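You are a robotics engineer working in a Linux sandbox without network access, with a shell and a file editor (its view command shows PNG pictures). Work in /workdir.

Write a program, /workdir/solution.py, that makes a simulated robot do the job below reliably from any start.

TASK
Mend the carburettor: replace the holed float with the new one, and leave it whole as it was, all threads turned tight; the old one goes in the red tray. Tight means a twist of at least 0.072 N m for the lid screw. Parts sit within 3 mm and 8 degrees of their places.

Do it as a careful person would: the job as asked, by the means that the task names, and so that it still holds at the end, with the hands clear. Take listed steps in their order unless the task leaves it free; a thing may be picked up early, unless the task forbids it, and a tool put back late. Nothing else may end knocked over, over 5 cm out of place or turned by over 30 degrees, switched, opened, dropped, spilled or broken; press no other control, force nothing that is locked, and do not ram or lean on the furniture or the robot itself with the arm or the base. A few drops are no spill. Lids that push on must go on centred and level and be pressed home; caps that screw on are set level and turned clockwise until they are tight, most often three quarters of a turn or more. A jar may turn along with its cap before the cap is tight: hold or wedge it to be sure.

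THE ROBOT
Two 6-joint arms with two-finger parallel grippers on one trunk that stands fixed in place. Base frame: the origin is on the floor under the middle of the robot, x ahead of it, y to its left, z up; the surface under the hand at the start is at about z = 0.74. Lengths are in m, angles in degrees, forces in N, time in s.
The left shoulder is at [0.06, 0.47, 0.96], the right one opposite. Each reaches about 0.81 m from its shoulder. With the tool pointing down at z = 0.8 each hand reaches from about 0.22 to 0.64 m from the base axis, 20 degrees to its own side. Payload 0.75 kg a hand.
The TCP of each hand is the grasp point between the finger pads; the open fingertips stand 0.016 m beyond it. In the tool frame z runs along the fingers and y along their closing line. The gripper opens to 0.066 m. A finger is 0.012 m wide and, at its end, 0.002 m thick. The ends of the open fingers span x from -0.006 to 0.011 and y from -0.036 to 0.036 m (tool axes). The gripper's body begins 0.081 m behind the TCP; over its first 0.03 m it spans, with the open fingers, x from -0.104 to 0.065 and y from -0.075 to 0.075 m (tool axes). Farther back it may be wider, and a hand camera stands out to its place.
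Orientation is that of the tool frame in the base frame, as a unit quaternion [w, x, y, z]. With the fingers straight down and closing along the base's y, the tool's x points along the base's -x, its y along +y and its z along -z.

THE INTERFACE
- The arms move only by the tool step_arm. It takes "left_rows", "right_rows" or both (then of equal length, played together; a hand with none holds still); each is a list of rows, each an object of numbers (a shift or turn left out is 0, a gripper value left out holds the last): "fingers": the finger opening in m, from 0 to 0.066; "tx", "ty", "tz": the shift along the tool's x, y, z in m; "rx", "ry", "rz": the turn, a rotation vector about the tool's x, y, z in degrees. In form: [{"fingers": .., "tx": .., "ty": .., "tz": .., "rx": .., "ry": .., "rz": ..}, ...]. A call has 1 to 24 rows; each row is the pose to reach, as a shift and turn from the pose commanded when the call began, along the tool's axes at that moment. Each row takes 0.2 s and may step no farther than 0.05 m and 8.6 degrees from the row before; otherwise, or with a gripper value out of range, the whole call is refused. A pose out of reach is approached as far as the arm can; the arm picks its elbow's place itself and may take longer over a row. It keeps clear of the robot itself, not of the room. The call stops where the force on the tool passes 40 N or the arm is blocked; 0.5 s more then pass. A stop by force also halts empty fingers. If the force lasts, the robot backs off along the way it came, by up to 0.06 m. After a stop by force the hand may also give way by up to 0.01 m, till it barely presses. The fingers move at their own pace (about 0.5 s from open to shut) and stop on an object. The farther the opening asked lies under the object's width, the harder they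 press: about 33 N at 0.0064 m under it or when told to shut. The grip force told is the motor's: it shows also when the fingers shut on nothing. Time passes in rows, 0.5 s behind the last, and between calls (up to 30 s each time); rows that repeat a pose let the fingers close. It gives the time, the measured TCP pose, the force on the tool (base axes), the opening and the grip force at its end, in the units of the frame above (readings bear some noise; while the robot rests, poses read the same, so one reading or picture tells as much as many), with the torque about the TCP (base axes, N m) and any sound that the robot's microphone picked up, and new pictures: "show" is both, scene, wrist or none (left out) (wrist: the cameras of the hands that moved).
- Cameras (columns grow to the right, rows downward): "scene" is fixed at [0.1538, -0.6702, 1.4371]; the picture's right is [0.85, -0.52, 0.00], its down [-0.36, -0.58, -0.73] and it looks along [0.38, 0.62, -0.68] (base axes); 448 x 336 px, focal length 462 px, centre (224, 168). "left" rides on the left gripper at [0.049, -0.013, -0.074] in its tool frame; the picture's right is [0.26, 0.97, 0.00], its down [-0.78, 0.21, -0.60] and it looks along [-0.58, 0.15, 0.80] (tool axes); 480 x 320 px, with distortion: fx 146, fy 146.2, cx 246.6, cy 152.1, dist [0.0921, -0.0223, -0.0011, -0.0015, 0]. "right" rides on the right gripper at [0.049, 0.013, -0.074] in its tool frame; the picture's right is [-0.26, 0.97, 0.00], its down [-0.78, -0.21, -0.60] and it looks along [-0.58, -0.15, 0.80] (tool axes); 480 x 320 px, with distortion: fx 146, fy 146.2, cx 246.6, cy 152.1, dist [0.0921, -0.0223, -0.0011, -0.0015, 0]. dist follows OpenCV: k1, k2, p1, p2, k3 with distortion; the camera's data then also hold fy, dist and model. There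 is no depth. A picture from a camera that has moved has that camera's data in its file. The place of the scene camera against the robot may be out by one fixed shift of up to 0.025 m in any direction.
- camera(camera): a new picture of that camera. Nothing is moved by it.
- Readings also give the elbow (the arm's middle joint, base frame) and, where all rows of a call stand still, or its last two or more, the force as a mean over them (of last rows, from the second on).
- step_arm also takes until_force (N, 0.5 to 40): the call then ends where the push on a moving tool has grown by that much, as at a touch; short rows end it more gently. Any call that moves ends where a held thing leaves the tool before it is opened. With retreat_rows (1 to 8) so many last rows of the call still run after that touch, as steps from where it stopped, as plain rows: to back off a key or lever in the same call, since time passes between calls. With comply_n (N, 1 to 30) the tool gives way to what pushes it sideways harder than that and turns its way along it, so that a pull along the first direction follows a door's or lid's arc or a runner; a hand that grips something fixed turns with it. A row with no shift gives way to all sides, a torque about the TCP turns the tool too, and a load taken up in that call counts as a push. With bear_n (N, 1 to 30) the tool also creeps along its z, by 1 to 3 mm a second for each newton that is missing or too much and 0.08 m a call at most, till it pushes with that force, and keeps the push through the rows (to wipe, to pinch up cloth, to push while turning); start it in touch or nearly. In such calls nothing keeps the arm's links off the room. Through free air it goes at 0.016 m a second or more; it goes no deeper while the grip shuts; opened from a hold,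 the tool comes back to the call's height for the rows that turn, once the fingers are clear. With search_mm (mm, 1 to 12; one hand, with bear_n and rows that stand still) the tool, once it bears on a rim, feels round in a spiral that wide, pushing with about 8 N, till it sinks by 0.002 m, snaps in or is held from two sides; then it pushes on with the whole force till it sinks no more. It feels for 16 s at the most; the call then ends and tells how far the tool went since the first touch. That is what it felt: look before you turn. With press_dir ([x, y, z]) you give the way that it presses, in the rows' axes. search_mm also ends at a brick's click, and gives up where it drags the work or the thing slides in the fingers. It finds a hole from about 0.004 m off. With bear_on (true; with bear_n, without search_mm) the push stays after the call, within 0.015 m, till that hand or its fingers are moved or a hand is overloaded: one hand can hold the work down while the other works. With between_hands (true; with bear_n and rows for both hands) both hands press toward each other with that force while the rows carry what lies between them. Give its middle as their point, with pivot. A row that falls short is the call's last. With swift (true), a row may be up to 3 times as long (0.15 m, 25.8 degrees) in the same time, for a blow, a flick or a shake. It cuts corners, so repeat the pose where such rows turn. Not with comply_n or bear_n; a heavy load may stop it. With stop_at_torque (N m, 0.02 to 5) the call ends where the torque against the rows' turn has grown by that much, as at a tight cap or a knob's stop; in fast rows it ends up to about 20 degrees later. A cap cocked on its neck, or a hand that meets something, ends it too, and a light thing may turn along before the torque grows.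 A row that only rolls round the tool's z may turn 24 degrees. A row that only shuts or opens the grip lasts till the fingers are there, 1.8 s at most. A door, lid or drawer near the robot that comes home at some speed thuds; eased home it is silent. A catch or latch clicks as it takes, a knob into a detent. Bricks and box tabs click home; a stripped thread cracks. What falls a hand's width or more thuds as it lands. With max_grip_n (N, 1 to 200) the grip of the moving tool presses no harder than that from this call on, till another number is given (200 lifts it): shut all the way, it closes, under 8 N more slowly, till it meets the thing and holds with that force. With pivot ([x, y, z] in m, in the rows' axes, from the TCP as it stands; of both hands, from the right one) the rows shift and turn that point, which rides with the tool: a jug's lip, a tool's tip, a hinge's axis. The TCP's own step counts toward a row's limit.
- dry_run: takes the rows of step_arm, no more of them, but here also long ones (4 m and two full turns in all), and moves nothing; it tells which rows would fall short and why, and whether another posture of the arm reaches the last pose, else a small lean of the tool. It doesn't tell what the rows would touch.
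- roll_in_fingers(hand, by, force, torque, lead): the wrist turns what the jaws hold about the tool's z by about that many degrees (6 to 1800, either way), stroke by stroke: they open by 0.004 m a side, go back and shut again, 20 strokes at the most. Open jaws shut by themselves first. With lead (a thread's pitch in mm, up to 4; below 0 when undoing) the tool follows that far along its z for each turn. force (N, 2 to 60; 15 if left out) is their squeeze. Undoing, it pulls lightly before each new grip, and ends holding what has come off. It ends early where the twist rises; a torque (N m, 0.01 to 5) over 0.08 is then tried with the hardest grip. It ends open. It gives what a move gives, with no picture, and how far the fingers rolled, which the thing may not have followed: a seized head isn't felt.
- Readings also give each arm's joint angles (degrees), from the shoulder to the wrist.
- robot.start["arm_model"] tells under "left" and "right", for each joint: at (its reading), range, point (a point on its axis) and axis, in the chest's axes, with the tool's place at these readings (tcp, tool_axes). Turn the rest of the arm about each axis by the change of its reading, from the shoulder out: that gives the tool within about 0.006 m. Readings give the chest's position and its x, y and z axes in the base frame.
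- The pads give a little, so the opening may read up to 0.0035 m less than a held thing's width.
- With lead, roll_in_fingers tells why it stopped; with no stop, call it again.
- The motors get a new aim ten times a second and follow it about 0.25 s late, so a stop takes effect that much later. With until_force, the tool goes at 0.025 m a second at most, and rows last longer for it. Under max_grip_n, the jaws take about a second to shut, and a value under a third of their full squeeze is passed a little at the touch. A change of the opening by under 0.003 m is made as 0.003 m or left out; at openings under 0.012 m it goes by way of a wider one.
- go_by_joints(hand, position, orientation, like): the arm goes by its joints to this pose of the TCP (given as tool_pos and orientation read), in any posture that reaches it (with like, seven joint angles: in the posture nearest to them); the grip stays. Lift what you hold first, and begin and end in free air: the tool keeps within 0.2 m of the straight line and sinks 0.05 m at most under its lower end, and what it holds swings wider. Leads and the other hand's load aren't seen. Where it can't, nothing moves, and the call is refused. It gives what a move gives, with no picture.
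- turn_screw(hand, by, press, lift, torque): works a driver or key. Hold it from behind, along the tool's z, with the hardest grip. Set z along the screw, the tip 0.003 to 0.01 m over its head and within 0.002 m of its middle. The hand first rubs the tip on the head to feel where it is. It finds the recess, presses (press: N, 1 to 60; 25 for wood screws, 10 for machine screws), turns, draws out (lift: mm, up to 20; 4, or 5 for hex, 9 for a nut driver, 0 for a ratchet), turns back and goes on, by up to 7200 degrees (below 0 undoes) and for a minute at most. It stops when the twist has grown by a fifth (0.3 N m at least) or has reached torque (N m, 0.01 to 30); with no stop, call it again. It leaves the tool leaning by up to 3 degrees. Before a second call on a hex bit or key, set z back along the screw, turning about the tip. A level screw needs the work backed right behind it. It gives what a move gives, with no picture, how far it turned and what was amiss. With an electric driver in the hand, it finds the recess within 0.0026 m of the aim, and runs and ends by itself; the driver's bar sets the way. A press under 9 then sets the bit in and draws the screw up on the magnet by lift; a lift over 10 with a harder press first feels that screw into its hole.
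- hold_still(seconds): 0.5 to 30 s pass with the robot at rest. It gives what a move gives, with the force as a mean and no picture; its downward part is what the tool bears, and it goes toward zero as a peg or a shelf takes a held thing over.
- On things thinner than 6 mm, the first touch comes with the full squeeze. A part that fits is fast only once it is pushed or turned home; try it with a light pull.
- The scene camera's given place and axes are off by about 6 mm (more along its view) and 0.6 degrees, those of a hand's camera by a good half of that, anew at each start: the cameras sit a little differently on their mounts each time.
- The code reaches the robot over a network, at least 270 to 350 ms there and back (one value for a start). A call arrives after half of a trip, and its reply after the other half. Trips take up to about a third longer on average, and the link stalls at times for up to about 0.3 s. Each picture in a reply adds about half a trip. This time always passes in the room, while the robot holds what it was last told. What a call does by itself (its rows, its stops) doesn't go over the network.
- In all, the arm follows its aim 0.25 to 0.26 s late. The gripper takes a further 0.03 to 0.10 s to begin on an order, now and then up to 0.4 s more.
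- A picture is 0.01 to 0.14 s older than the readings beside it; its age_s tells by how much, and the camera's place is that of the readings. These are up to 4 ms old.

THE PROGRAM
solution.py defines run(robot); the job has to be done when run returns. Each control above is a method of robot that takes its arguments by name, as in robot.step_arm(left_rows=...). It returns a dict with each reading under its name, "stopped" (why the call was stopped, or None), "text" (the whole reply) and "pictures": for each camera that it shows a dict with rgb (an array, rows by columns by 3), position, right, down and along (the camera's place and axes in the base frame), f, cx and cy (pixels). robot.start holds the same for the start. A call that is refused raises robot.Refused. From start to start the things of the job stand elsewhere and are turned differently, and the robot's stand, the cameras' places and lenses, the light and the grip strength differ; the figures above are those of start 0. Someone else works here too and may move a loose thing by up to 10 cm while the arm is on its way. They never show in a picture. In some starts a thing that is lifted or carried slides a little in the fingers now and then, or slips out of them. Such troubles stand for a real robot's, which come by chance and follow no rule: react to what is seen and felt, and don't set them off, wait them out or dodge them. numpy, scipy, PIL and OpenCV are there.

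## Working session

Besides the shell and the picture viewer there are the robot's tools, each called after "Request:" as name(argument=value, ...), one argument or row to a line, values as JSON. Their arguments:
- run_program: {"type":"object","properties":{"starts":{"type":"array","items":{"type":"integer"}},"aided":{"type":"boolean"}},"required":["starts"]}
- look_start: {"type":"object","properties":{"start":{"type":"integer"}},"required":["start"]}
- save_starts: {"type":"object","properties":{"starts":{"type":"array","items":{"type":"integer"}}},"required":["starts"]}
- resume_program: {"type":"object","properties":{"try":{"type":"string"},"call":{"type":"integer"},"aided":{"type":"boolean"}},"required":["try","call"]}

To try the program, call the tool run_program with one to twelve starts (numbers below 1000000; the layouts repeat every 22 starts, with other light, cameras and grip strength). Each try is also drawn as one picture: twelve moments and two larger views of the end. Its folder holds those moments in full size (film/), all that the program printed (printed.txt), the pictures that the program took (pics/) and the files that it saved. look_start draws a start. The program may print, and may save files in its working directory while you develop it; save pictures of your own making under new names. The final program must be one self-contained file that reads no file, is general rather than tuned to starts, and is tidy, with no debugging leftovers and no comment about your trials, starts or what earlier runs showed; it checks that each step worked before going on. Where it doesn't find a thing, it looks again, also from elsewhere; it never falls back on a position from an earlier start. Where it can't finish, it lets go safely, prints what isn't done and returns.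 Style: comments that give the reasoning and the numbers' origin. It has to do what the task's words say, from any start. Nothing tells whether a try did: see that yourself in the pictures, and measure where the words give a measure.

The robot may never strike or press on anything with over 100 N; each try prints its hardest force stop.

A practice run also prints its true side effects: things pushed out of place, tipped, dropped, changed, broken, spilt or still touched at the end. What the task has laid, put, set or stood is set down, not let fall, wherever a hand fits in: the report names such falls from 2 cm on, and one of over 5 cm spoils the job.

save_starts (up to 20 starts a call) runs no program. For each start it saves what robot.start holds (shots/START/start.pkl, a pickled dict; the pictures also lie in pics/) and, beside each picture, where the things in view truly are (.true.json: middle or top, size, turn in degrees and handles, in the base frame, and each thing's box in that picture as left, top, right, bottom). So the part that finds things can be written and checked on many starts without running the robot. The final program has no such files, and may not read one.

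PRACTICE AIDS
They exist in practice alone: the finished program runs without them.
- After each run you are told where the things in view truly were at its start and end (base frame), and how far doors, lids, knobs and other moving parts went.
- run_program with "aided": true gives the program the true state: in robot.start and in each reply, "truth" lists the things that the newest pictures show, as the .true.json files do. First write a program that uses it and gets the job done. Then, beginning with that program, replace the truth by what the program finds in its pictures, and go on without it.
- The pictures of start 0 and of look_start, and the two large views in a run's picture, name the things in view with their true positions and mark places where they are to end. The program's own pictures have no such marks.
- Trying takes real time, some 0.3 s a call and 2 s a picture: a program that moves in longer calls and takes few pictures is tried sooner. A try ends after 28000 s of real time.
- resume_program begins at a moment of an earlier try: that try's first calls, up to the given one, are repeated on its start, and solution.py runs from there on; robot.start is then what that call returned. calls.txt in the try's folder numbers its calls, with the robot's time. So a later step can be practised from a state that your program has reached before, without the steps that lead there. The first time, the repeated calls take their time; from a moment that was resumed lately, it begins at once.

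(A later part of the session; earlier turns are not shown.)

```bash
cd /workdir && cat src/c_models.py src/d_arm.py
```

```text
# -------------------------------------------------------------------- models
# Sizes in mm, measured by fitting these shapes to close pictures from many sides.
# The work frame has its origin on the bench under the middle of the float
# chamber, x toward the brass cap, y along the lid's two screws and z up.

RIM = 64.0         # top of the chamber's flange, where the lid lies
LID_TOP = 5.0      # above the rim: the face under the screw heads
BOSS_TOP = 25.0    # above the rim: the boss that the lid is lifted by
SCREW_Y = 31.0     # the screws stand this far to either side
HEAD_HEIGHT = 4.0


def diamond(radius, ear, low, high):
    return np.vstack([drum(radius, low, high)] + [drum(ear, low, high, 0, y, 16) for y in (-SCREW_Y, SCREW_Y)])


def pipe(*stations):
    """Part of the air passage, along y, from (radius, y) stations."""
    return np.vstack([ring(r, y, 52, 46, 16)[:, [0, 2, 1]] for r, y in stations])


BODY = [
    Solid(box((-36, 81), (-51.9, 61.2), (0, 4.7)), "blue"),
    *[Solid(drum(5.9, 4.7, 8.8, x, y, 12), "grey") for x in (-25.5, 15.6) for y in (-41.5, 51)],
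    Solid(box((32.8, 71.8), (42.5, 51.4), (4.7, 64)), "blue"),
    Solid(drum(15, 4.7, 26), "blue", outline=False),
    Solid(drum(23.2, 25.4, 53), "grey"),
    Solid(diamond(23.5, 6.7, 53, RIM), "grey"),
    Solid(drum(14.8, 80.1, 86.8, 52.1, -0.3), "brass"),
    Solid(drum(2.8, 86, 99, 52, 0, 8), "brass", outline=False),
    Solid(drum(12.5, 45, 81, 52, 0, 16), "grey", outline=False),
    Solid(pipe((15.5, 42), (15.5, -25))),
    Solid(pipe((15.5, -22), (21, -44))),
    Solid(box((15, 45), (-9, 9), (30, 52))),
]

# The lid's frame lies in its under face.
LID = [
    Solid(diamond(23.5, 7, 0, LID_TOP), "grey"),
    Solid(drum(11.5, LID_TOP, BOSS_TOP), "grey"),
    Solid(drum(3.5, BOSS_TOP, 36, sides=16), "brass", outline=False),
]
SEAT = shift(z=RIM * MM)


def screw_head(side, lift=0.0):
    """A screw's head in the lid's frame."""
    low, y = LID_TOP + lift, side * SCREW_Y
    return Solid(np.vstack([drum(4.2, low, low + 2.8, 0, y, 16), ring(3, low + 5, 0, y, 16)]), "brass")


def moved(solids, T):
    return [Solid(apply(T, s.points) / MM, s.colour, s.outline) for s in solids]


# A finger in the tool's frame, with its pad in the plane y = 0.
TIP = 16 * MM  # the fingertips stand this far beyond the TCP
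FINGER_EDGES = MM * np.array([
    [(9.1, 3.2, 13.1), (14.1, 13.0, -11.0)],    # along its back
    [(6.5, 0.2, 16.0), (0.9, 0.1, 15.8)],       # across its tip
    [(-1.9, 0.2, 13.8), (-16.0, 4.1, -26.0)],   # along its pad, far from the camera
])
FINGER_HULLS = [
    np.vstack([box((-2, 9.5), (-1, 3), (17,)), box((-16, 17), (2, 18), (-20,))]),
    np.vstack([box((-16, 17), (2, 18), (-20,)), box((-24, 26), (5, 45), (-42,)), box((25,), (4, 45), (-25,))]),
    box((-30, 26), (4, 45), (-42, -80)),
]
FINGERS = {side: [Solid(hull * (1, side, 1)) for hull in FINGER_HULLS] for side in (-1, 1)}


def finger_outline(picture, mount, opening):
    """Points along the fingers' straight edges (tool frame), with their outward normals in the picture."""
    points, normals = [], []
    to_camera = inverse(mount)
    for side in (-1, 1):
        for (a, b), count, outward in zip(FINGER_EDGES, (14, 4, 20), (-side, side, side)):
            line = (np.linspace(a, b, count) + (0, opening / 2, 0)) * (1, side, 1)
            along = unit(np.gradient(picture.project(apply(to_camera, line)), axis=0))
            points.append(line)
            normals.append(along[:, ::-1] * (-1, 1) * outward)
    return np.vstack(points), np.vstack(normals)


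def fit_mount(nominal, shots):
    """Find the camera's true place on the hand from (picture, opening) shots of the fingers.

    The fingers are darker than nearly everything behind them. Returns the mount
    and the share of their outline that was matched.
    """
    def mount_of(values):
        return shift(*values[3:]) @ nominal @ small_move(np.r_[values[:3], 0, 0, 0])

    # A mount is off by up to about 10 mm, too far to match edges at once: try a grid first.
    steps = np.arange(-12, 12.1, 1.5) * MM
    grid = np.stack(np.meshgrid(steps, steps, steps), -1).reshape(-1, 3)
    score = -(grid ** 2).sum(1) / (12 * MM) ** 2
    for picture, opening in shots:
        points, normals = finger_outline(picture, nominal, opening)
        pixels = picture.project(apply(inverse(nominal), points[None] - grid[:, None]))
        light = cv2.GaussianBlur(np.log(picture.rgb.mean(2) + 15), (0, 0), 1.0)
        rise = picture.sample(pixels + 2 * normals, light) - picture.sample(pixels - 2 * normals, light)
        score += np.clip(rise, -0.1, 0.4).sum(1)
    values = np.r_[0, 0, 0, grid[np.argmax(score)]]

    prior = np.diag(1 / np.array([np.radians(0.3)] * 3 + [4 * MM] * 3) ** 2)
    for reach in (4, 3, 2, 2):
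        matches = []
        for picture, opening in shots:
            points, normals = finger_outline(picture, mount_of(values), opening)
            pixels = picture.project(apply(inverse(mount_of(values)), points))
            offsets = np.arange(-reach - 1.5, reach + 1.51, 0.5)
            light = picture.profiles(pixels, normals, offsets).mean(2)
            rise = light[:, 4:] - light[:, :-4]
            index = np.argmax(rise[:, 1:-1], 1) + 1
            edges = pixels + normals * (offsets[index + 2] + peak_offsets(rise, index, 0.5))[:, None]
            found = picture.shows(pixels) & (rise.max(1) > 6)
            matches.append((picture, points[found], edges[found], normals[found]))

        def misses(v):
            to_camera = inverse(mount_of(v))
            return np.concatenate([((picture.project(apply(to_camera, points)) - edges) * normals).sum(1)
                                   for picture, points, edges, normals in matches])

        values, _, _ = robust_steps(misses, values, prior, reach / 8)
    return mount_of(values), (np.abs(misses(values)) < 0.7).sum() / (len(shots) * len(points))


# ----------------------------------------------------------------------- arms

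DOWN = pose(np.diag([-1.0, 1.0, -1.0]))  # fingers down, closing along y, camera on the robot's side
OPEN = 0.066
BENCH_HEIGHT = 0.74


class Failure(Exception):
    """A step of the job that could not be done."""


class Arm:
    """One arm: its kinematics, what its readings are off by, and its joints' friction.

    All poses given to it and by it are true poses of the tool in the work frame.
    """

    JOINTS = [0, 1, 3, 4, 5, 6]  # the third of the seven listed joints is fixed
    # A joint stays put until its aim leads it by this many degrees (seen in 1 mm steps to and fro).
    DEAD_BAND = np.array([0.33, 0.68, 0.52, 0.10, 0.12, 0.05])
    # What the readings are off by: six joint offsets (degrees), a shift, and a
    # small turn and shift of the tool that holds only nearby.
    NEARBY = np.array([np.radians(0.2)] * 3 + [0.5 * MM] * 3)
    DOUBT = np.r_[1.0, 1.0, 1.0, 2.5, 2.5, 2.5, [12 * MM] * 3, NEARBY]

    def __init__(self, robot, hand):
        self.robot, self.hand = robot, hand
        model = robot.start["arm_model"][hand]
        chest = pose(np.array(robot.start["chest axes"], float).T, robot.start["chest position"])
        self.axes = unit(np.array(model["axis"])[self.JOINTS] @ chest[:3, :3].T)
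        self.pivots = apply(chest, np.array(model["point"])[self.JOINTS])
        self.zero = np.array(model["at"])[self.JOINTS]
        self.limits = np.array(model["range"])[self.JOINTS]
        u, _, vt = np.linalg.svd(np.array(model["tool_axes"]).T)
        self.rest = chest @ pose(u @ vt, model["tcp"])
        self.origin = np.array([0.0, 0.0, BENCH_HEIGHT])  # of the work frame, in the base frame
        self.error = np.zeros(15)
        self.doubt = np.diag(self.DOUBT ** 2)
        self.lead = np.zeros(6)  # of each joint's aim over the joint
        self.read = None
        self.take(robot.start)
        self.mount = inverse(self.read) @ Picture(robot.start["pictures"][hand]).read
        self.nominal_mount = self.mount

    # -- kinematics

    def forward(self, joints):
        """Tool pose in the base frame, and its turn and shift (tool axes) per degree of each joint."""
        turns = Rotation.from_rotvec(self.axes * np.radians(joints - self.zero)[:, None]).as_matrix()
        T, axes, pivots = np.eye(4), [], []
        for rot, axis, pivot in zip(turns, self.axes, self.pivots):
            axes.append(T[:3, :3] @ axis)
            pivots.append(apply(T, pivot))
            T = T @ pose(rot, pivot - rot @ pivot)
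        T = T @ self.rest
        slopes = np.c_[axes @ T[:3, :3], np.cross(axes, T[:3, 3] - pivots) @ T[:3, :3]]
        return T, np.radians(slopes.T)

    def solve(self, T, joints):
        """Joints for a tool pose in the base frame, from a guess; None if there are none."""
        weight = np.array([0.2] * 3 + [1.0] * 3)
        for _ in range(40):
            here, slopes = self.forward(joints)
            miss, slopes = as_six(inverse(here) @ T) * weight, slopes * weight[:, None]
            if np.linalg.norm(miss) < 2e-5:
                return joints
            step = np.linalg.solve(slopes.T @ slopes + 1e-9 * np.eye(6), slopes.T @ miss)
            joints = joints + step * min(1.0, 20 / np.abs(step).max())
            joints[2] = max(joints[2], self.limits[2, 0])  # the elbow stays bent upward
        return None

    def posture(self, target):
        """Joints for a target, or None unless they are well within their ranges."""
        goal = shift(*(self.origin - self.error[6:9])) @ target
        bearing = goal[:2, 3] - self.pivots[0, :2]
        waist = np.degrees(np.arctan2(bearing[1], bearing[0]))
        roll = wrap(waist - yaw_of(target @ DOWN))
        sense = np.sign(self.axes[0, 2])  # the left arm counts these two joints the other way round
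        joints = self.solve(goal, np.array([sense * waist, 40, 60, 0, 80, sense * roll]))
        if joints is None:
            return None
        joints = joints - self.error[:6]
        # A nearly straight elbow can hardly be steered, and the robot stops it at about 12 degrees.
        low, high = self.limits[:, 0] + (3, 3, 16, 3, 3, 4), self.limits[:, 1] - (3, 3, 3, 3, 3, 4)
        return joints if np.all((joints > low) & (joints < high)) else None

    # -- readings

    def take(self, reply):
        before = self.read
        w, x, y, z = reply[self.hand + "_orientation"]
        self.read = pose(Rotation.from_quat([x, y, z, w]).as_matrix(), reply[self.hand + "_tool_pos"])
        self.joints = np.array(reply[self.hand + "_joint angles"], float)[self.JOINTS]
        self.opening = reply[self.hand + "_gripper_width"]
        self.grip = reply[self.hand + "_grasp_force"]
        self.force = np.array(reply.get(self.hand + "_mean force", reply[self.hand + "_ft_force"]), float)
        self.reply = reply
        if before is not None:
            # The part of the error that holds only nearby fades over some 6 cm or 60 degrees.
            way = inverse(before) @ self.read
            kept = np.exp(-np.linalg.norm(way[:3, 3]) / 0.06 - angle_of(way) / 60 - 0.05)
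            fade = np.r_[np.ones(9), np.full(6, kept)]
            self.error = self.error * fade
            self.doubt = self.doubt * np.outer(fade, fade) + np.diag((1 - fade ** 2) * self.DOUBT ** 2)

    def tool(self, error=None):
        """Where the tool truly is."""
        error = self.error if error is None else error
        bend = self.forward(self.joints + error[:6])[0] @ inverse(self.forward(self.joints)[0])
        return shift(*(error[6:9] - self.origin)) @ bend @ self.read @ small_move(error[9:])

    def camera(self):
        return self.tool() @ self.mount

    def fingers(self):
        """The fingers as solids in the camera's frame."""
        return [(solid, inverse(self.mount) @ shift(y=side * self.opening / 2))
                for side, solids in FINGERS.items() for solid in solids]

    def look(self):
        data = self.robot.camera(camera=self.hand)["pictures"][self.hand]
        return Picture(data)

    def locate(self, picture, solids, others=(), reaches=(4, 3, 2)):
        """Learn the tool's true pose from a picture of solids that stand in the work frame."""
        tool = self.tool()
        slopes = np.array([as_six(inverse(tool) @ self.tool(self.error + 1e-6 * e)) / 1e-6
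                           for e in np.eye(15)]).T
        fit = fit_model(picture, solids, lambda v: inverse(tool @ small_move(v) @ self.mount),
                        slopes @ self.doubt @ slopes.T, self.fingers() + list(others), reaches)
        if fit.matched >= 25 and fit.share >= 0.6:
            self.doubt = np.linalg.inv(np.linalg.inv(self.doubt) + slopes.T @ fit.information @ slopes)
            self.error = self.error + self.doubt @ slopes.T @ (fit.pull + fit.information @ fit.values)
            fit.used = True
        else:
            fit.used = False
        return fit

    # -- moves

    def play(self, rows, **options):
        reply = self.robot.step_arm(**{self.hand + "_rows": rows}, **options)
        self.take(reply)
        return reply

    def set_fingers(self, opening, rows=3, **options):
        return self.play([{"fingers": float(np.clip(opening, 0, OPEN))}] * rows, **options)

    def drive(self, path, leads, fingers=None, slack=0.0, **options):
        """Play joint changes `path`, with each joint's aim led by `leads`.

        `slack` is how many degrees a contact may hold a joint back beyond its friction.
        """
        joints, before = self.joints, self.read
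        aim = inverse(self.forward(joints + self.lead)[0])
        rows = []
        for change, lead in zip(path, leads):
            six = as_six(aim @ self.forward(joints + change + lead)[0])
            row = dict(zip(("rx", "ry", "rz", "tx", "ty", "tz"), map(float, np.r_[np.degrees(six[:3]), six[3:]])))
            if fingers is not None:
                row["fingers"] = float(fingers)
            rows.append(row)
        reply = self.play(rows, **options)
        if reply["stopped"]:
            self.lead = np.array(leads[-1], float)
        else:
            gone = self.solve(self.forward(joints)[0] @ inverse(before) @ self.read, self.joints)
            gone = (self.joints if gone is None else gone) - joints
            self.lead = np.clip(path[-1] + leads[-1] - gone, -self.DEAD_BAND - slack, self.DEAD_BAND + slack)
        return reply

    def move(self, target, fingers=None, pace=0.025, **options):
        """Go straight to a pose, `pace` metres a row at most, with the joints' friction taken up."""
        here = self.tool()
        way = as_six(inverse(here) @ target)
        length = max(np.linalg.norm(way[3:]) / pace, np.degrees(np.linalg.norm(way[:3])) / 6.5)
        if length > 18:
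            reply = self.move(here @ small_move(way / 2), fingers, pace, **options)
            return reply if reply["stopped"] else self.move(target, fingers, pace, **options)
        # The last rows are short, or the arm would slide on past its aim.
        steps = np.r_[np.ones(int(np.ceil(length))), 0.5, 0.2]
        first = self.joints + self.error[:6]
        start, joints = self.forward(first)[0], [first]
        for share in np.cumsum(steps) / steps.sum():
            joints.append(self.solve(start @ small_move(way * share), joints[-1]))
            if joints[-1] is None:
                raise Failure(f"the {self.hand} hand cannot reach that far")
        path = np.array(joints) - first
        pushes = np.diff(path, axis=0) / (steps / steps.sum())[:, None]
        leads = self.DEAD_BAND * np.clip(pushes / 0.05, -1, 1)
        return self.drive(path, np.vstack([leads[:1], leads]), fingers, **options)

    def miss(self, target):
        """Turn and shift from the tool to a target, in the tool's axes."""
        return as_six(inverse(self.tool()) @ target)

    def settle(self, target, aside=0.9 * MM, along=0.35 * MM, degrees=1.0, tries=10):
        """Creep up on a nearby pose, to within `aside` across the fingers and `along` them.

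        The wrist has little friction, so it does the finest part. Even so a joint
        slips by up to 0.3 degrees at a time, and several tries may be needed.
        """
        weight = 1 / np.array([np.radians(degrees)] * 3 + [aside, aside, along])
        for _ in range(tries):
            miss = self.miss(target) * weight
            if max(np.linalg.norm(miss[:3]), np.linalg.norm(miss[3:5]), abs(miss[5])) < 1:
                return True
            slopes = self.forward(self.joints)[1] * weight[:, None]
            options = []
            for heavy in np.ndindex(2, 2, 2):
                used = slopes * np.r_[heavy, 1, 1, 1]
                change = np.linalg.solve(used.T @ used + 0.01 * np.eye(6), used.T @ miss)
                options.append((np.sum((miss - used @ change) ** 2) + 0.2 * sum(heavy), change))
            change = 0.8 * min(options, key=lambda option: option[0])[1]
            lead = self.DEAD_BAND * np.clip(change / 0.04, -1, 1)
            self.drive([change * 0.3, change], [lead] * 2)
        return False

    def swivel(self, point, spot, degrees, fingers, pace=20.0, **options):
        """Set the fingers, then turn about the upright through the tool's `point`, which ends over `spot`.

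        The wrist alone does it, leaning by a degree or so, so that the other joints stay put.
        """
        first = self.joints + self.error[:6]
        here = self.tool()
        base = here @ inverse(self.forward(first)[0])

        def state(change):
            T = base @ self.forward(first + change)[0]
            return np.r_[apply(T, point)[:2] / MM, yaw_of(T @ inverse(here))]

        start, end = state(np.zeros(6)), np.r_[np.asarray(spot)[:2] / MM, degrees]
        path = [np.zeros(6)]
        for goal in np.linspace(start, end, int(np.ceil(abs(degrees) / pace)) + 1)[1:]:
            change = path[-1].copy()
            for _ in range(3):
                now = state(change)
                slopes = np.array([(state(change + 0.01 * e) - now) / 0.01 for e in np.eye(6)[3:]]).T
                change[3:] += np.linalg.solve(slopes, goal - now)
            path.append(change)
        leads = [np.r_[self.lead[:3], self.DEAD_BAND[3:] * np.clip(step[3:] / 0.05, -1, 1)]
                 for step in np.diff(path, axis=0)]
        return self.drive(path + path[-1:], [self.lead] + leads + leads[-1:], fingers, slack=1.0,
                          swift=pace > 8, **options)
```

```bash
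cd /workdir && cat exp/dbg.py tools/mk.py tools/core.py tools/tab.py; cat exp/e15.py; python tools/tab.py
```

```text
import pickle
np.set_printoptions(precision=2, suppress=True, linewidth=200)
def show(T): 
    return f"{(T[:3,3]*1000).round(1)} rot {np.degrees(as_six(T@DOWN)[:3]).round(1)}"
def truth(r, name):
    return [t for t in r.get('truth',[]) if t['name']==name and 'centre' in t]
def keep(name, arm, pic, **more):
    pickle.dump(dict(rgb=pic.rgb.astype(np.uint8), lens=(pic.focal,pic.centre,pic.dist), read=pic.read, tool=arm.tool(), mount=arm.mount, opening=arm.opening, hand=arm.hand, **more), open(name+'.pkl','wb'))
    cv2.imwrite(name+'.png', pic.rgb[:,:,::-1].astype(np.uint8))
def state(arm): return {k:getattr(arm,k) for k in ('origin','error','doubt','lead','mount','nominal_mount','axes','pivots','zero','limits','rest')}
def at(x,y,z,yaw=0): return shift(x*MM,y*MM,z*MM)@turn('z',yaw)@DOWN
def calibrate(arm):
    shots=[]
    for w in (0.02,0.042,OPEN):
        arm.set_fingers(w,4); shots.append((arm.look(),arm.opening))
    arm.mount,q=fit_mount(arm.nominal_mount,shots)
    print('mount',(arm.mount[:3,3]-arm.nominal_mount[:3,3])*1000,q)
WHOLE=BODY+moved(LID+[screw_head(-1),screw_head(1)],SEAT)
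def see(arm,name=None,solids=WHOLE,reaches=(4,3,2)):
    pic=arm.look(); t0=arm.tool(); f=arm.locate(pic,solids,reaches=reaches)
    print('see',name,f.matched,f.seen,f.used,'corr',(arm.tool()[:3,3]-t0[:3,3])*1000,round(angle_of(inverse(t0)@arm.tool()),2),'tool',show(arm.tool()))
    if name: keep(name,arm,pic)
    return pic
def go(arm,T,aside=.9*MM,along=.35*MM,**kw):
    t=arm.reply['time']; arm.move(T,**kw); m=arm.miss(T); ok=arm.settle(T,aside,along)
    print('go',show(T),'first miss',m[3:]*1000,np.degrees(m[:3]),'final',arm.miss(T)[3:]*1000,np.degrees(arm.miss(T)[:3]),ok,round(arm.reply['time']-t,1))
def brief(r): return ' | '.join(l for l in r['text'].split('\n') if not any(k in l for k in ('chest','elbow','joint','left_' if BRIEF[0]=='right' else 'right_')))
BRIEF=['right']
def begin(robot,hand='right'):
    BRIEF[0]=hand
    arms={h:Arm(robot,h) for h in ('left','right')}
    c=np.array(truth(robot.start,'float chamber lid')[0]['centre'])
    for a in arms.values(): a.origin=np.r_[c[:2],.74]
    A=arms[hand]; B=arms['left' if hand=='right' else 'right']; sg=1 if hand=='right' else -1
    B.move(shift(*(np.array([.25,.38*sg,1.0])-B.origin))@DOWN)
    A.move(at(-60,-20*sg,170)); calibrate(A)
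    A.move(at(-20,0,150)); see(A,'c0',reaches=(16,12,8,5,3,2))
    A.move(at(-20,0,135,40)); see(A,'c1')
    return A,B
LOG=[]
_drive=Arm.drive
def drive_log(self,path,leads,fingers=None,**o):
    j,b,l=self.joints,self.read,self.lead.copy()
    r=_drive(self,path,leads,fingers,**o)
    g=self.solve(self.forward(j)[0]@inverse(b)@self.read,self.joints)
    LOG.append(dict(hand=self.hand,n=len(path),j=j,want=np.array(path[-1]),aim=path[-1]+leads[-1]-l,gone=(g if g is not None else self.joints)-j,lead0=l,lead1=self.lead.copy()))
    return r
Arm.drive=drive_log
def screws(r): return [(t['name'],np.round(t.get('centre',t.get('middle',[0]*3)),4).tolist(),t.get('yaw',t.get('turn'))) for t in r.get('truth',[]) if 'screw' in t['name'] and 'lid' in t['name']]

import base64,zlib
class Counted:
    def __init__(s,robot,n=0): s.__dict__.update(r=robot,n=n)
    def __getattr__(s,k):
        v=getattr(s.r,k)
        if k in('start','Refused'): return v
        def f(**a):
            s.__dict__['n']+=1
            return v(**a)
        return f
def checkpoint(name,robot,arms,**more):
    st=[{k:v for k,v in a.__dict__.items() if k not in('robot',)} for a in arms]
    for s in st: s['reply']={k:v for k,v in s['reply'].items() if k not in('pictures',)}
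    pickle.dump((robot.n,st,more),open(f'cp_{name}.pkl','wb')); print('CHECKPOINT',name,robot.n)
def restore(robot):
    n,st,more=pickle.loads(zlib.decompress(base64.b64decode(CP)))
    robot=Counted(robot,n); arms=[]
    for s in st:
        a=Arm.__new__(Arm); a.__dict__.update(s); a.robot=robot; arms.append(a)
    BRIEF[0]=arms[0].hand
    return robot,arms,more
def true(robot,arm,*names,pic=None):
    r=robot.camera(camera=arm.hand)
    if pic: keep(pic,arm,Picture(r['pictures'][arm.hand]))
    for t in r['truth']:
        if any(n in t['name'] for n in names) and 'centre' in t: print('   TRUE',t['name'],((np.array(t['centre'])-arm.origin)*1000).round(0),t['size'],t['yaw'],t['tilt'],t.get('foot_top_z'))
def stroke(A,sweep,grip=25,**o):
    # ends gripping
    n=int(np.ceil(abs(sweep)/23))
    r=A.play([{'rz':sweep*k/n} for k in range(1,n+1)]+[{'rz':sweep}],**o)
    return r
def regrip(A,back,grip=25):
    n=int(np.ceil(abs(back)/23))
    return A.play([{'fingers':.014}]+[{'rz':back*k/n} for k in range(1,n+1)]+[{'rz':back},{'rz':back,'fingers':0}],max_grip_n=grip)
def tyaw(robot,arm,side=-1):
    r=robot.camera(camera=arm.hand)
    return [(t['yaw'],t['foot_top_z'][0]) for t in r['truth'] if t['name']=='lid screw' and (t['centre'][1]-arm.origin[1])*side>0]
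import sys,glob,base64,zlib,pickle
s=''.join(open(f).read() for f in sorted(glob.glob('/workdir/src/*.py')))
s+=open('/workdir/exp/dbg.py').read()
if len(sys.argv)>2:
    b=open(sys.argv[2],'rb').read(); s+=f"CP={base64.b64encode(zlib.compress(b))!r}\n"
s+=open(f'/workdir/exp/{sys.argv[1]}.py').read()
open('/workdir/solution.py','w').write(s); compile(s,'s','exec')
import glob,pickle,sys,os
for f in sorted(glob.glob('/workdir/src/*.py')):
    exec(compile(open(f).read(),f,'exec'),globals())
np.set_printoptions(precision=3, suppress=True, linewidth=170)
def load(f): return pickle.load(open(f,'rb'))
def draw(pic,solids,count,sc=4,crop=None,reach=2,gamma=.8):
    im=cv2.resize((255*(pic.rgb[:,:,::-1]/255)**gamma).astype(np.uint8),None,fx=sc,fy=sc,interpolation=cv2.INTER_CUBIC)
    for s,T in solids:
        pr,sh,n=silhouette(pic,s,T,1.5)
        for p in pic.project(apply(T,on_solid(s,pr,sh))): 
            q=np.clip((p+.5)*sc,-9,9999).astype(int); cv2.circle(im,tuple(q),0 if not s.outline else 1,(255,255,255) if not s.outline else (0,0,255),-1)
    if count:
        o,pr,sh,m,n,ok=outline_points(pic,solids,count,reach)
        for p in m[ok]: cv2.circle(im,tuple(((p+.5)*sc).astype(int)),1,(0,255,0),-1)
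    if crop: im=im[crop[1]*sc:crop[3]*sc,crop[0]*sc:crop[2]*sc]
    return im
def grid(ims,cols):
    h=max(i.shape[0] for i in ims);w=max(i.shape[1] for i in ims)
    ims=[np.pad(i,((0,h-i.shape[0]),(0,w-i.shape[1]),(0,0))) for i in ims]
    while len(ims)%cols: ims.append(np.zeros_like(ims[0]))
    return np.vstack([np.hstack(ims[i:i+cols]) for i in range(0,len(ims),cols)])
import json,glob,pickle,sys,numpy as np
for s in sorted(int(x.split('/')[1]) for x in glob.glob('shots/*')):
    T={}
    for f in glob.glob(f'shots/{s}/pics/*.true.json'):
        for t in json.load(open(f))['things']:
            if 'centre' in t: T[t['name']]=t
    d=pickle.load(open(f'shots/{s}/start.pkl','rb'))
    print(s,'cam',d['pictures']['scene']['position'],d['pictures']['scene']['f'],'L',d['left_tool_pos'],'R',d['right_tool_pos'],d['chest position'])
    for n,t in sorted(T.items()): print('    ',n,t['centre'],t['size'],t['yaw'])
def run(robot):
    robot,(A,B),_=restore(robot)
    L=lambda z,x=0,y=0: at(x,y,z,90)@shift(x=-2*MM)
    A.move(L(160,-150,-20)); A.move(L(60,-150,-20)); A.move(L(40,-150,-20)); print(A.force,show(A.tool()))
    r=A.move(L(22,-150,-20),pace=.002,until_force=6); print(A.force,show(A.tool()),r['stopped']); true(robot,A,'lid')
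    A.set_fingers(.034,2); true(robot,A,'lid',pic='h0')
    A.move(L(70,-150,-20)); true(robot,A,'lid',pic='h1')
    A.move(L(120,-150,-20),fingers=.066); true(robot,A,'lid',pic='h2')
    checkpoint('down',robot,[A,B])
    for k,(x,y,z,yaw) in enumerate([(0,0,130,90),(0,0,115,45),(0,0,112,0),(0,0,115,-60),(0,30,112,90),(-10,-30,112,120)]):
        A.move(at(x,y,z,yaw)); see(A,f'o{k}',BODY)
    for k,(x,y,z,yaw) in enumerate([(-100,46,130,120),(-100,46,90,170),(-100,46,75,120),(-100,46,75,60),(-125,46,75,0),(-100,46,75,-60),(-100,26,75,90),(-100,46,55,90),(-100,46,120,90),(20,120,130,45),(40,130,100,90),(40,130,100,0)]):
        A.move(at(x,y,z,yaw)); see(A,f'n{k}',BODY)
0 cam [ 0.1538 -0.6702  1.4371] 461.6 L [0.3493, 0.0497, 0.9892] R [0.358, -0.261, 1.0718] [0.0, -0.0001, 0.96]
     carburettor leaflet [0.652, -0.156, 0.873] [0.42, 0.193, 0.265] -89.0
     cross screwdriver [0.312, -0.281, 0.755] [0.204, 0.034, 0.031] 67.0
     finned head [0.348, -0.5, 0.755] [0.092, 0.092, 0.03] -90.0
     float chamber lid [0.433, -0.14, 0.821] [0.076, 0.047, 0.042] -90.0
     lid screw [0.433, -0.171, 0.806] [0.009, 0.009, 0.015] -90.0
     new barrel [0.506, -0.515, 0.778] [0.092, 0.116, 0.076] -90.0
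     new float [0.333, -0.094, 0.766] [0.034, 0.034, 0.053] -22.0
     red tray [0.479, 0.005, 0.751] [0.11, 0.09, 0.022] 99.0
     screw block [0.494, -0.257, 0.746] [0.07, 0.032, 0.012] -110.0
1 cam [-0.1417  0.3606  1.1831] 461.6 L [0.2778, 0.0825, 1.0485] R [0.3643, -0.203, 1.0401] [-0.0, 0.0, 0.96]
     carburettor leaflet [0.752, -0.12, 0.873] [0.42, 0.193, 0.265] -74.0
     cross screwdriver [0.407, -0.251, 0.755] [0.204, 0.034, 0.031] 80.0
     finned head [0.398, -0.45, 0.755] [0.092, 0.092, 0.03] -90.0
     float chamber lid [0.483, -0.09, 0.821] [0.076, 0.047, 0.042] -90.0
     new barrel [0.556, -0.465, 0.778] [0.092, 0.116, 0.076] -90.0
     new float [0.557, 0.128, 0.766] [0.034, 0.034, 0.053] -132.0
     red tray [0.468, 0.036, 0.751] [0.11, 0.09, 0.022] -173.0
     screw block [0.483, -0.251, 0.746] [0.07, 0.032, 0.012] -81.0
2 cam [ 0.0966 -0.5516  1.8539] 461.6 L [0.3412, 0.2426, 1.0715] R [0.2842, -0.0464, 1.0405] [-0.0, -0.0001, 0.96]
     cross screwdriver [0.376, -0.065, 0.755] [0.204, 0.034, 0.031] 58.0
     finned head [0.398, -0.3, 0.755] [0.092, 0.092, 0.03] -90.0
     float chamber lid [0.483, 0.06, 0.821] [0.076, 0.047, 0.042] -90.0
     new float [0.559, 0.199, 0.766] [0.034, 0.034, 0.053] 70.0
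     red tray [0.344, 0.134, 0.751] [0.11, 0.09, 0.022] -73.0
3 cam [-0.0998  0.4426  1.3555] 461.6 L [0.3679, 0.1979, 1.0143] R [0.3223, -0.1435, 0.9916] [-0.0001, 0.0002, 0.9599]
     brass washer [0.328, -0.51, 0.757] [0.018, 0.017, 0.002] -90.0
     carburettor leaflet [0.684, -0.105, 0.873] [0.42, 0.193, 0.265] -89.0
     cross screwdriver [0.326, -0.198, 0.755] [0.204, 0.034, 0.031] 76.0
     finned head [0.348, -0.4, 0.755] [0.092, 0.092, 0.03] -90.0
     float chamber lid [0.433, -0.04, 0.821] [0.076, 0.047, 0.042] -90.0
     head nut [0.276, -0.51, 0.754] [0.015, 0.013, 0.012] -90.0
     lid screw [0.433, -0.071, 0.806] [0.009, 0.009, 0.015] -90.0
     new barrel [0.506, -0.415, 0.778] [0.092, 0.116, 0.076] -90.0
     new float [0.51, 0.106, 0.766] [0.034, 0.034, 0.053] 136.0
     red tray [0.378, 0.084, 0.751] [0.11, 0.09, 0.022] 54.0
     screw block [0.455, -0.192, 0.746] [0.07, 0.032, 0.012] -90.0
4 cam [-0.2267 -1.2164  1.8999] 461.6 L [0.3515, 0.0165, 0.9886] R [0.4413, -0.3588, 1.0327] [0.0, -0.0, 0.9601]
     black plug cap [0.568, -0.675, 0.761] [0.02, 0.019, 0.042] -90.0
     brass washer [0.378, -0.707, 0.757] [0.018, 0.017, 0.002] -90.0
     carburettor leaflet [0.72, -0.249, 0.873] [0.42, 0.193, 0.265] -94.0
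     cross screwdriver [0.358, -0.304, 0.755] [0.204, 0.034, 0.031] 51.0
     finned head [0.398, -0.55, 0.755] [0.092, 0.092, 0.03] -90.0
     float chamber lid [0.483, -0.19, 0.821] [0.076, 0.047, 0.042] -90.0
     head nut [0.326, -0.66, 0.754] [0.015, 0.013, 0.012] -90.0
     lid screw [0.483, -0.221, 0.806] [0.009, 0.009, 0.015] -90.0
     new barrel [0.556, -0.565, 0.778] [0.092, 0.116, 0.076] -90.0
     new float [0.483, -0.065, 0.766] [0.034, 0.034, 0.053] -107.0
     new piston [0.483, -0.675, 0.762] [0.04, 0.04, 0.044] -90.0
     red tray [0.344, -0.039, 0.751] [0.11, 0.09, 0.022] -110.0
     screw block [0.547, -0.358, 0.746] [0.07, 0.032, 0.012] -103.0
5 cam [ 0.0885 -0.61    1.4213] 461.6 L [0.3468, 0.0647, 0.9891] R [0.3306, -0.2557, 1.0957] [0.0001, 0.0, 0.9601]
     cross screwdriver [0.428, -0.334, 0.755] [0.204, 0.034, 0.031] 59.0
     float chamber lid [0.533, -0.19, 0.821] [0.076, 0.047, 0.042] -90.0
     new float [0.546, -0.057, 0.766] [0.034, 0.034, 0.053] -163.0
     red tray [0.409, -0.036, 0.751] [0.11, 0.09, 0.022] -96.0
     screw block [0.572, -0.327, 0.746] [0.07, 0.032, 0.012] -108.0
6 cam [ 0.3164 -0.7083  1.4673] 461.6 L [0.3428, 0.0814, 0.9902] R [0.3745, -0.3016, 1.0492] [0.0001, -0.0, 0.9601]
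     carburettor leaflet [0.716, -0.191, 0.873] [0.42, 0.193, 0.265] -81.0
     cross screwdriver [0.337, -0.268, 0.755] [0.204, 0.034, 0.031] 58.0
     finned head [0.398, -0.55, 0.755] [0.092, 0.092, 0.03] -90.0
     float chamber lid [0.483, -0.19, 0.821] [0.076, 0.047, 0.042] -90.0
     new barrel [0.556, -0.565, 0.778] [0.092, 0.116, 0.076] -90.0
     new float [0.519, 0.017, 0.766] [0.034, 0.034, 0.053] -140.0
     red tray [0.4, -0.051, 0.751] [0.11, 0.09, 0.022] 60.0
     screw block [0.488, -0.352, 0.746] [0.07, 0.032, 0.012] -100.0
7 cam [ 0.2623 -0.6717  1.3769] 440.5 L [0.3288, 0.131, 0.9906] R [0.26, -0.1273, 1.0761] [0.0001, 0.0, 0.9601]
     cross screwdriver [0.374, -0.161, 0.755] [0.204, 0.034, 0.031] 82.0
     float chamber lid [0.483, -0.09, 0.821] [0.076, 0.047, 0.042] -90.0
     new float [0.617, 0.058, 0.766] [0.034, 0.034, 0.053] 25.0
     red tray [0.366, 0.056, 0.751] [0.11, 0.09, 0.022] -92.0
     screw block [0.526, -0.196, 0.746] [0.07, 0.032, 0.012] -84.0
8 cam [ 0.1506 -0.6235  1.4336] 461.6 L [0.3242, 0.1404, 0.9913] R [0.316, -0.1589, 1.0699] [-0.0001, -0.0001, 0.9599]
     cross screwdriver [0.339, -0.184, 0.755] [0.204, 0.034, 0.031] 60.0
     finned head [0.398, -0.45, 0.755] [0.092, 0.092, 0.03] -90.0
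     float chamber lid [0.483, -0.09, 0.821] [0.076, 0.047, 0.042] -90.0
     new float [0.493, 0.046, 0.766] [0.034, 0.034, 0.053] 97.0
     red tray [0.359, 0.021, 0.751] [0.11, 0.09, 0.022] 62.0
     screw block [0.492, -0.29, 0.746] [0.07, 0.032, 0.012] -101.0
9 cam [ 0.3691 -0.7798  1.4056] 453.7 L [0.2805, 0.0717, 1.0615] R [0.3537, -0.2216, 1.016] [-0.0, 0.0, 0.9599]
     cross screwdriver [0.422, -0.289, 0.755] [0.204, 0.034, 0.031] 73.0
     finned head [0.448, -0.55, 0.755] [0.092, 0.092, 0.03] -90.0
     float chamber lid [0.533, -0.19, 0.821] [0.076, 0.047, 0.042] -90.0
     new float [0.572, -0.024, 0.766] [0.034, 0.034, 0.053] 83.0
     red tray [0.475, -0.029, 0.751] [0.11, 0.09, 0.022] 77.0
     screw block [0.607, -0.324, 0.746] [0.07, 0.032, 0.012] -87.0
10 cam [ 0.1808 -0.7053  1.3756] 461.6 L [0.278, 0.0797, 1.067] R [0.3489, -0.2297, 1.0546] [-0.0002, 0.0001, 0.96]
     brass washer [0.378, -0.56, 0.757] [0.018, 0.017, 0.002] -90.0
     cross screwdriver [0.423, -0.265, 0.755] [0.204, 0.034, 0.031] 71.0
     finned head [0.398, -0.45, 0.755] [0.092, 0.092, 0.03] -90.0
     float chamber lid [0.483, -0.09, 0.821] [0.076, 0.047, 0.042] -90.0
     head nut [0.326, -0.56, 0.754] [0.015, 0.013, 0.012] -90.0
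     new barrel [0.556, -0.465, 0.778] [0.092, 0.116, 0.076] -90.0
     new float [0.54, 0.077, 0.766] [0.034, 0.034, 0.053] 150.0
     red tray [0.371, 0.002, 0.751] [0.11, 0.09, 0.022] -103.0
     screw block [0.572, -0.255, 0.746] [0.07, 0.032, 0.012] -97.0
11 cam [ 0.2692 -0.6259  1.5004] 461.6 L [0.3315, 0.1206, 0.9912] R [0.3077, -0.1753, 1.0895] [-0.0, -0.0001, 0.9601]
     cross screwdriver [0.32, -0.228, 0.755] [0.204, 0.034, 0.031] 58.0
     finned head [0.348, -0.45, 0.755] [0.092, 0.092, 0.03] -90.0
     float chamber lid [0.433, -0.09, 0.821] [0.076, 0.047, 0.042] -90.0
     lid screw [0.433, -0.121, 0.806] [0.009, 0.009, 0.015] -90.0
     new float [0.317, -0.061, 0.766] [0.034, 0.034, 0.053] -46.0
     red tray [0.417, 0.066, 0.751] [0.11, 0.09, 0.022] -125.0
     screw block [0.453, -0.25, 0.746] [0.07, 0.032, 0.012] -63.0
12 cam [ 0.1538 -0.6897  1.301 ] 461.6 L [0.2681, 0.1094, 1.0727] R [0.3121, -0.1661, 1.0577] [-0.0001, -0.0, 0.96]
     carburettor leaflet [0.694, -0.087, 0.873] [0.42, 0.193, 0.265] -87.0
     cross screwdriver [0.321, -0.212, 0.755] [0.204, 0.034, 0.031] 67.0
     finned head [0.348, -0.45, 0.755] [0.092, 0.092, 0.03] -90.0
     float chamber lid [0.433, -0.09, 0.821] [0.076, 0.047, 0.042] -90.0
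     new barrel [0.506, -0.465, 0.778] [0.092, 0.116, 0.076] -90.0
     new float [0.529, 0.043, 0.766] [0.034, 0.034, 0.053] 55.0
     red tray [0.383, 0.063, 0.751] [0.11, 0.09, 0.022] -12.0
     screw block [0.521, -0.232, 0.746] [0.07, 0.032, 0.012] -67.0
13 cam [-0.0517  0.4358  1.8366] 461.6 L [0.3392, 0.0965, 1.0266] R [0.3726, -0.2836, 1.0222] [0.0, -0.0002, 0.9603]
     brass washer [0.378, -0.61, 0.757] [0.018, 0.017, 0.002] -90.0
     carburettor leaflet [0.706, -0.132, 0.873] [0.42, 0.193, 0.265] -85.0
     cross screwdriver [0.357, -0.294, 0.755] [0.204, 0.034, 0.031] 60.0
     finned head [0.398, -0.5, 0.755] [0.092, 0.092, 0.03] -90.0
     float chamber lid [0.483, -0.14, 0.821] [0.076, 0.047, 0.042] -90.0
     head nut [0.326, -0.61, 0.754] [0.015, 0.013, 0.012] -90.0
     new barrel [0.556, -0.515, 0.778] [0.092, 0.116, 0.076] -90.0
     new float [0.371, -0.114, 0.766] [0.034, 0.034, 0.053] 22.0
     new piston [0.483, -0.625, 0.762] [0.04, 0.04, 0.044] -90.0
     red tray [0.476, 0.03, 0.751] [0.11, 0.09, 0.022] -89.0
     screw block [0.504, -0.308, 0.746] [0.07, 0.032, 0.012] -92.0
14 cam [-0.0151  0.0671  2.0041] 461.6 L [0.3292, 0.1297, 1.0152] R [0.3018, -0.1837, 1.1008] [0.0, -0.0, 0.96]
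     carburettor leaflet [0.644, -0.131, 0.873] [0.42, 0.193, 0.265] -94.0
     cross screwdriver [0.343, -0.249, 0.755] [0.204, 0.034, 0.031] 83.0
     finned head [0.348, -0.45, 0.755] [0.092, 0.092, 0.03] -90.0
     float chamber lid [0.433, -0.09, 0.821] [0.076, 0.047, 0.042] -90.0
     lid screw [0.433, -0.121, 0.806] [0.009, 0.009, 0.015] -90.0
     new float [0.429, 0.113, 0.766] [0.034, 0.034, 0.053] -40.0
     red tray [0.296, 0.039, 0.751] [0.11, 0.09, 0.022] -91.0
     screw block [0.445, -0.28, 0.746] [0.07, 0.032, 0.012] -72.0
15 cam [ 0.1934 -0.5707  1.5424] 461.6 L [0.3483, 0.0486, 0.9895] R [0.3369, -0.2479, 1.0726] [-0.0002, -0.0001, 0.9602]
     carburettor leaflet [0.693, -0.199, 0.873] [0.42, 0.193, 0.265] -86.0
     cross screwdriver [0.422, -0.35, 0.755] [0.204, 0.034, 0.031] 54.0
     finned head [0.398, -0.55, 0.755] [0.092, 0.092, 0.03] -90.0
     float chamber lid [0.483, -0.19, 0.821] [0.076, 0.047, 0.042] -90.0
     new float [0.531, 0.012, 0.766] [0.034, 0.034, 0.053] 96.0
     red tray [0.415, -0.041, 0.751] [0.11, 0.09, 0.022] 31.0
     screw block [0.536, -0.324, 0.746] [0.07, 0.032, 0.012] -96.0
16 cam [ 0.1478 -0.6644  1.3822] 461.6 L [0.3432, 0.0831, 1.0266] R [0.3614, -0.2089, 1.0341] [0.0002, 0.0001, 0.9599]
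     carburettor leaflet [0.734, -0.154, 0.873] [0.42, 0.193, 0.265] -95.0
     cross screwdriver [0.365, -0.177, 0.755] [0.204, 0.034, 0.031] 61.0
     finned head [0.398, -0.5, 0.755] [0.092, 0.092, 0.03] -90.0
     float chamber lid [0.483, -0.14, 0.821] [0.076, 0.047, 0.042] -90.0
     new barrel [0.556, -0.515, 0.778] [0.092, 0.116, 0.076] -90.0
     new float [0.548, 0.018, 0.766] [0.034, 0.034, 0.053] -157.0
     red tray [0.389, -0.006, 0.751] [0.11, 0.09, 0.022] 179.0
     screw block [0.505, -0.255, 0.746] [0.07, 0.032, 0.012] -81.0
17 cam [ 0.2481 -0.8117  1.3575] 452.7 L [0.2878, 0.0316, 1.049] R [0.3054, -0.1786, 1.1093] [-0.0, -0.0002, 0.96]
     cross screwdriver [0.35, -0.277, 0.755] [0.204, 0.034, 0.031] 64.0
     float chamber lid [0.483, -0.14, 0.821] [0.076, 0.047, 0.042] -90.0
     new float [0.53, 0.008, 0.766] [0.034, 0.034, 0.053] 40.0
     red tray [0.366, -0.055, 0.751] [0.11, 0.09, 0.022] 71.0
     screw block [0.487, -0.254, 0.746] [0.07, 0.032, 0.012] -111.0
18 cam [ 0.1738 -0.646   1.4473] 461.6 L [0.3311, 0.1222, 0.9906] R [0.3035, -0.1815, 1.0738] [0.0, -0.0, 0.9598]
     cross screwdriver [0.343, -0.245, 0.755] [0.204, 0.034, 0.031] 41.0
     finned head [0.348, -0.45, 0.755] [0.092, 0.092, 0.03] -90.0
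     float chamber lid [0.433, -0.09, 0.821] [0.076, 0.047, 0.042] -90.0
     lid screw [0.433, -0.121, 0.806] [0.009, 0.009, 0.015] -90.0
     new float [0.464, 0.064, 0.766] [0.034, 0.034, 0.053] 105.0
     red tray [0.338, 0.015, 0.751] [0.11, 0.09, 0.022] -28.0
     screw block [0.562, -0.177, 0.746] [0.07, 0.032, 0.012] -90.0
19 cam [-0.1348  0.3416  1.4864] 461.6 L [0.4057, 0.2662, 1.0151] R [0.2713, -0.1001, 1.0651] [-0.0001, -0.0001, 0.96]
     cross screwdriver [0.343, -0.144, 0.755] [0.204, 0.034, 0.031] 34.0
     finned head [0.348, -0.35, 0.755] [0.092, 0.092, 0.03] -90.0
     float chamber lid [0.433, 0.01, 0.821] [0.076, 0.047, 0.042] -90.0
     lid screw [0.433, -0.021, 0.806] [0.009, 0.009, 0.015] -90.0
     new float [0.476, 0.184, 0.766] [0.034, 0.034, 0.053] -13.0
     red tray [0.36, 0.15, 0.751] [0.11, 0.09, 0.022] -112.0
     screw block [0.492, -0.153, 0.746] [0.07, 0.032, 0.012] -118.0
```

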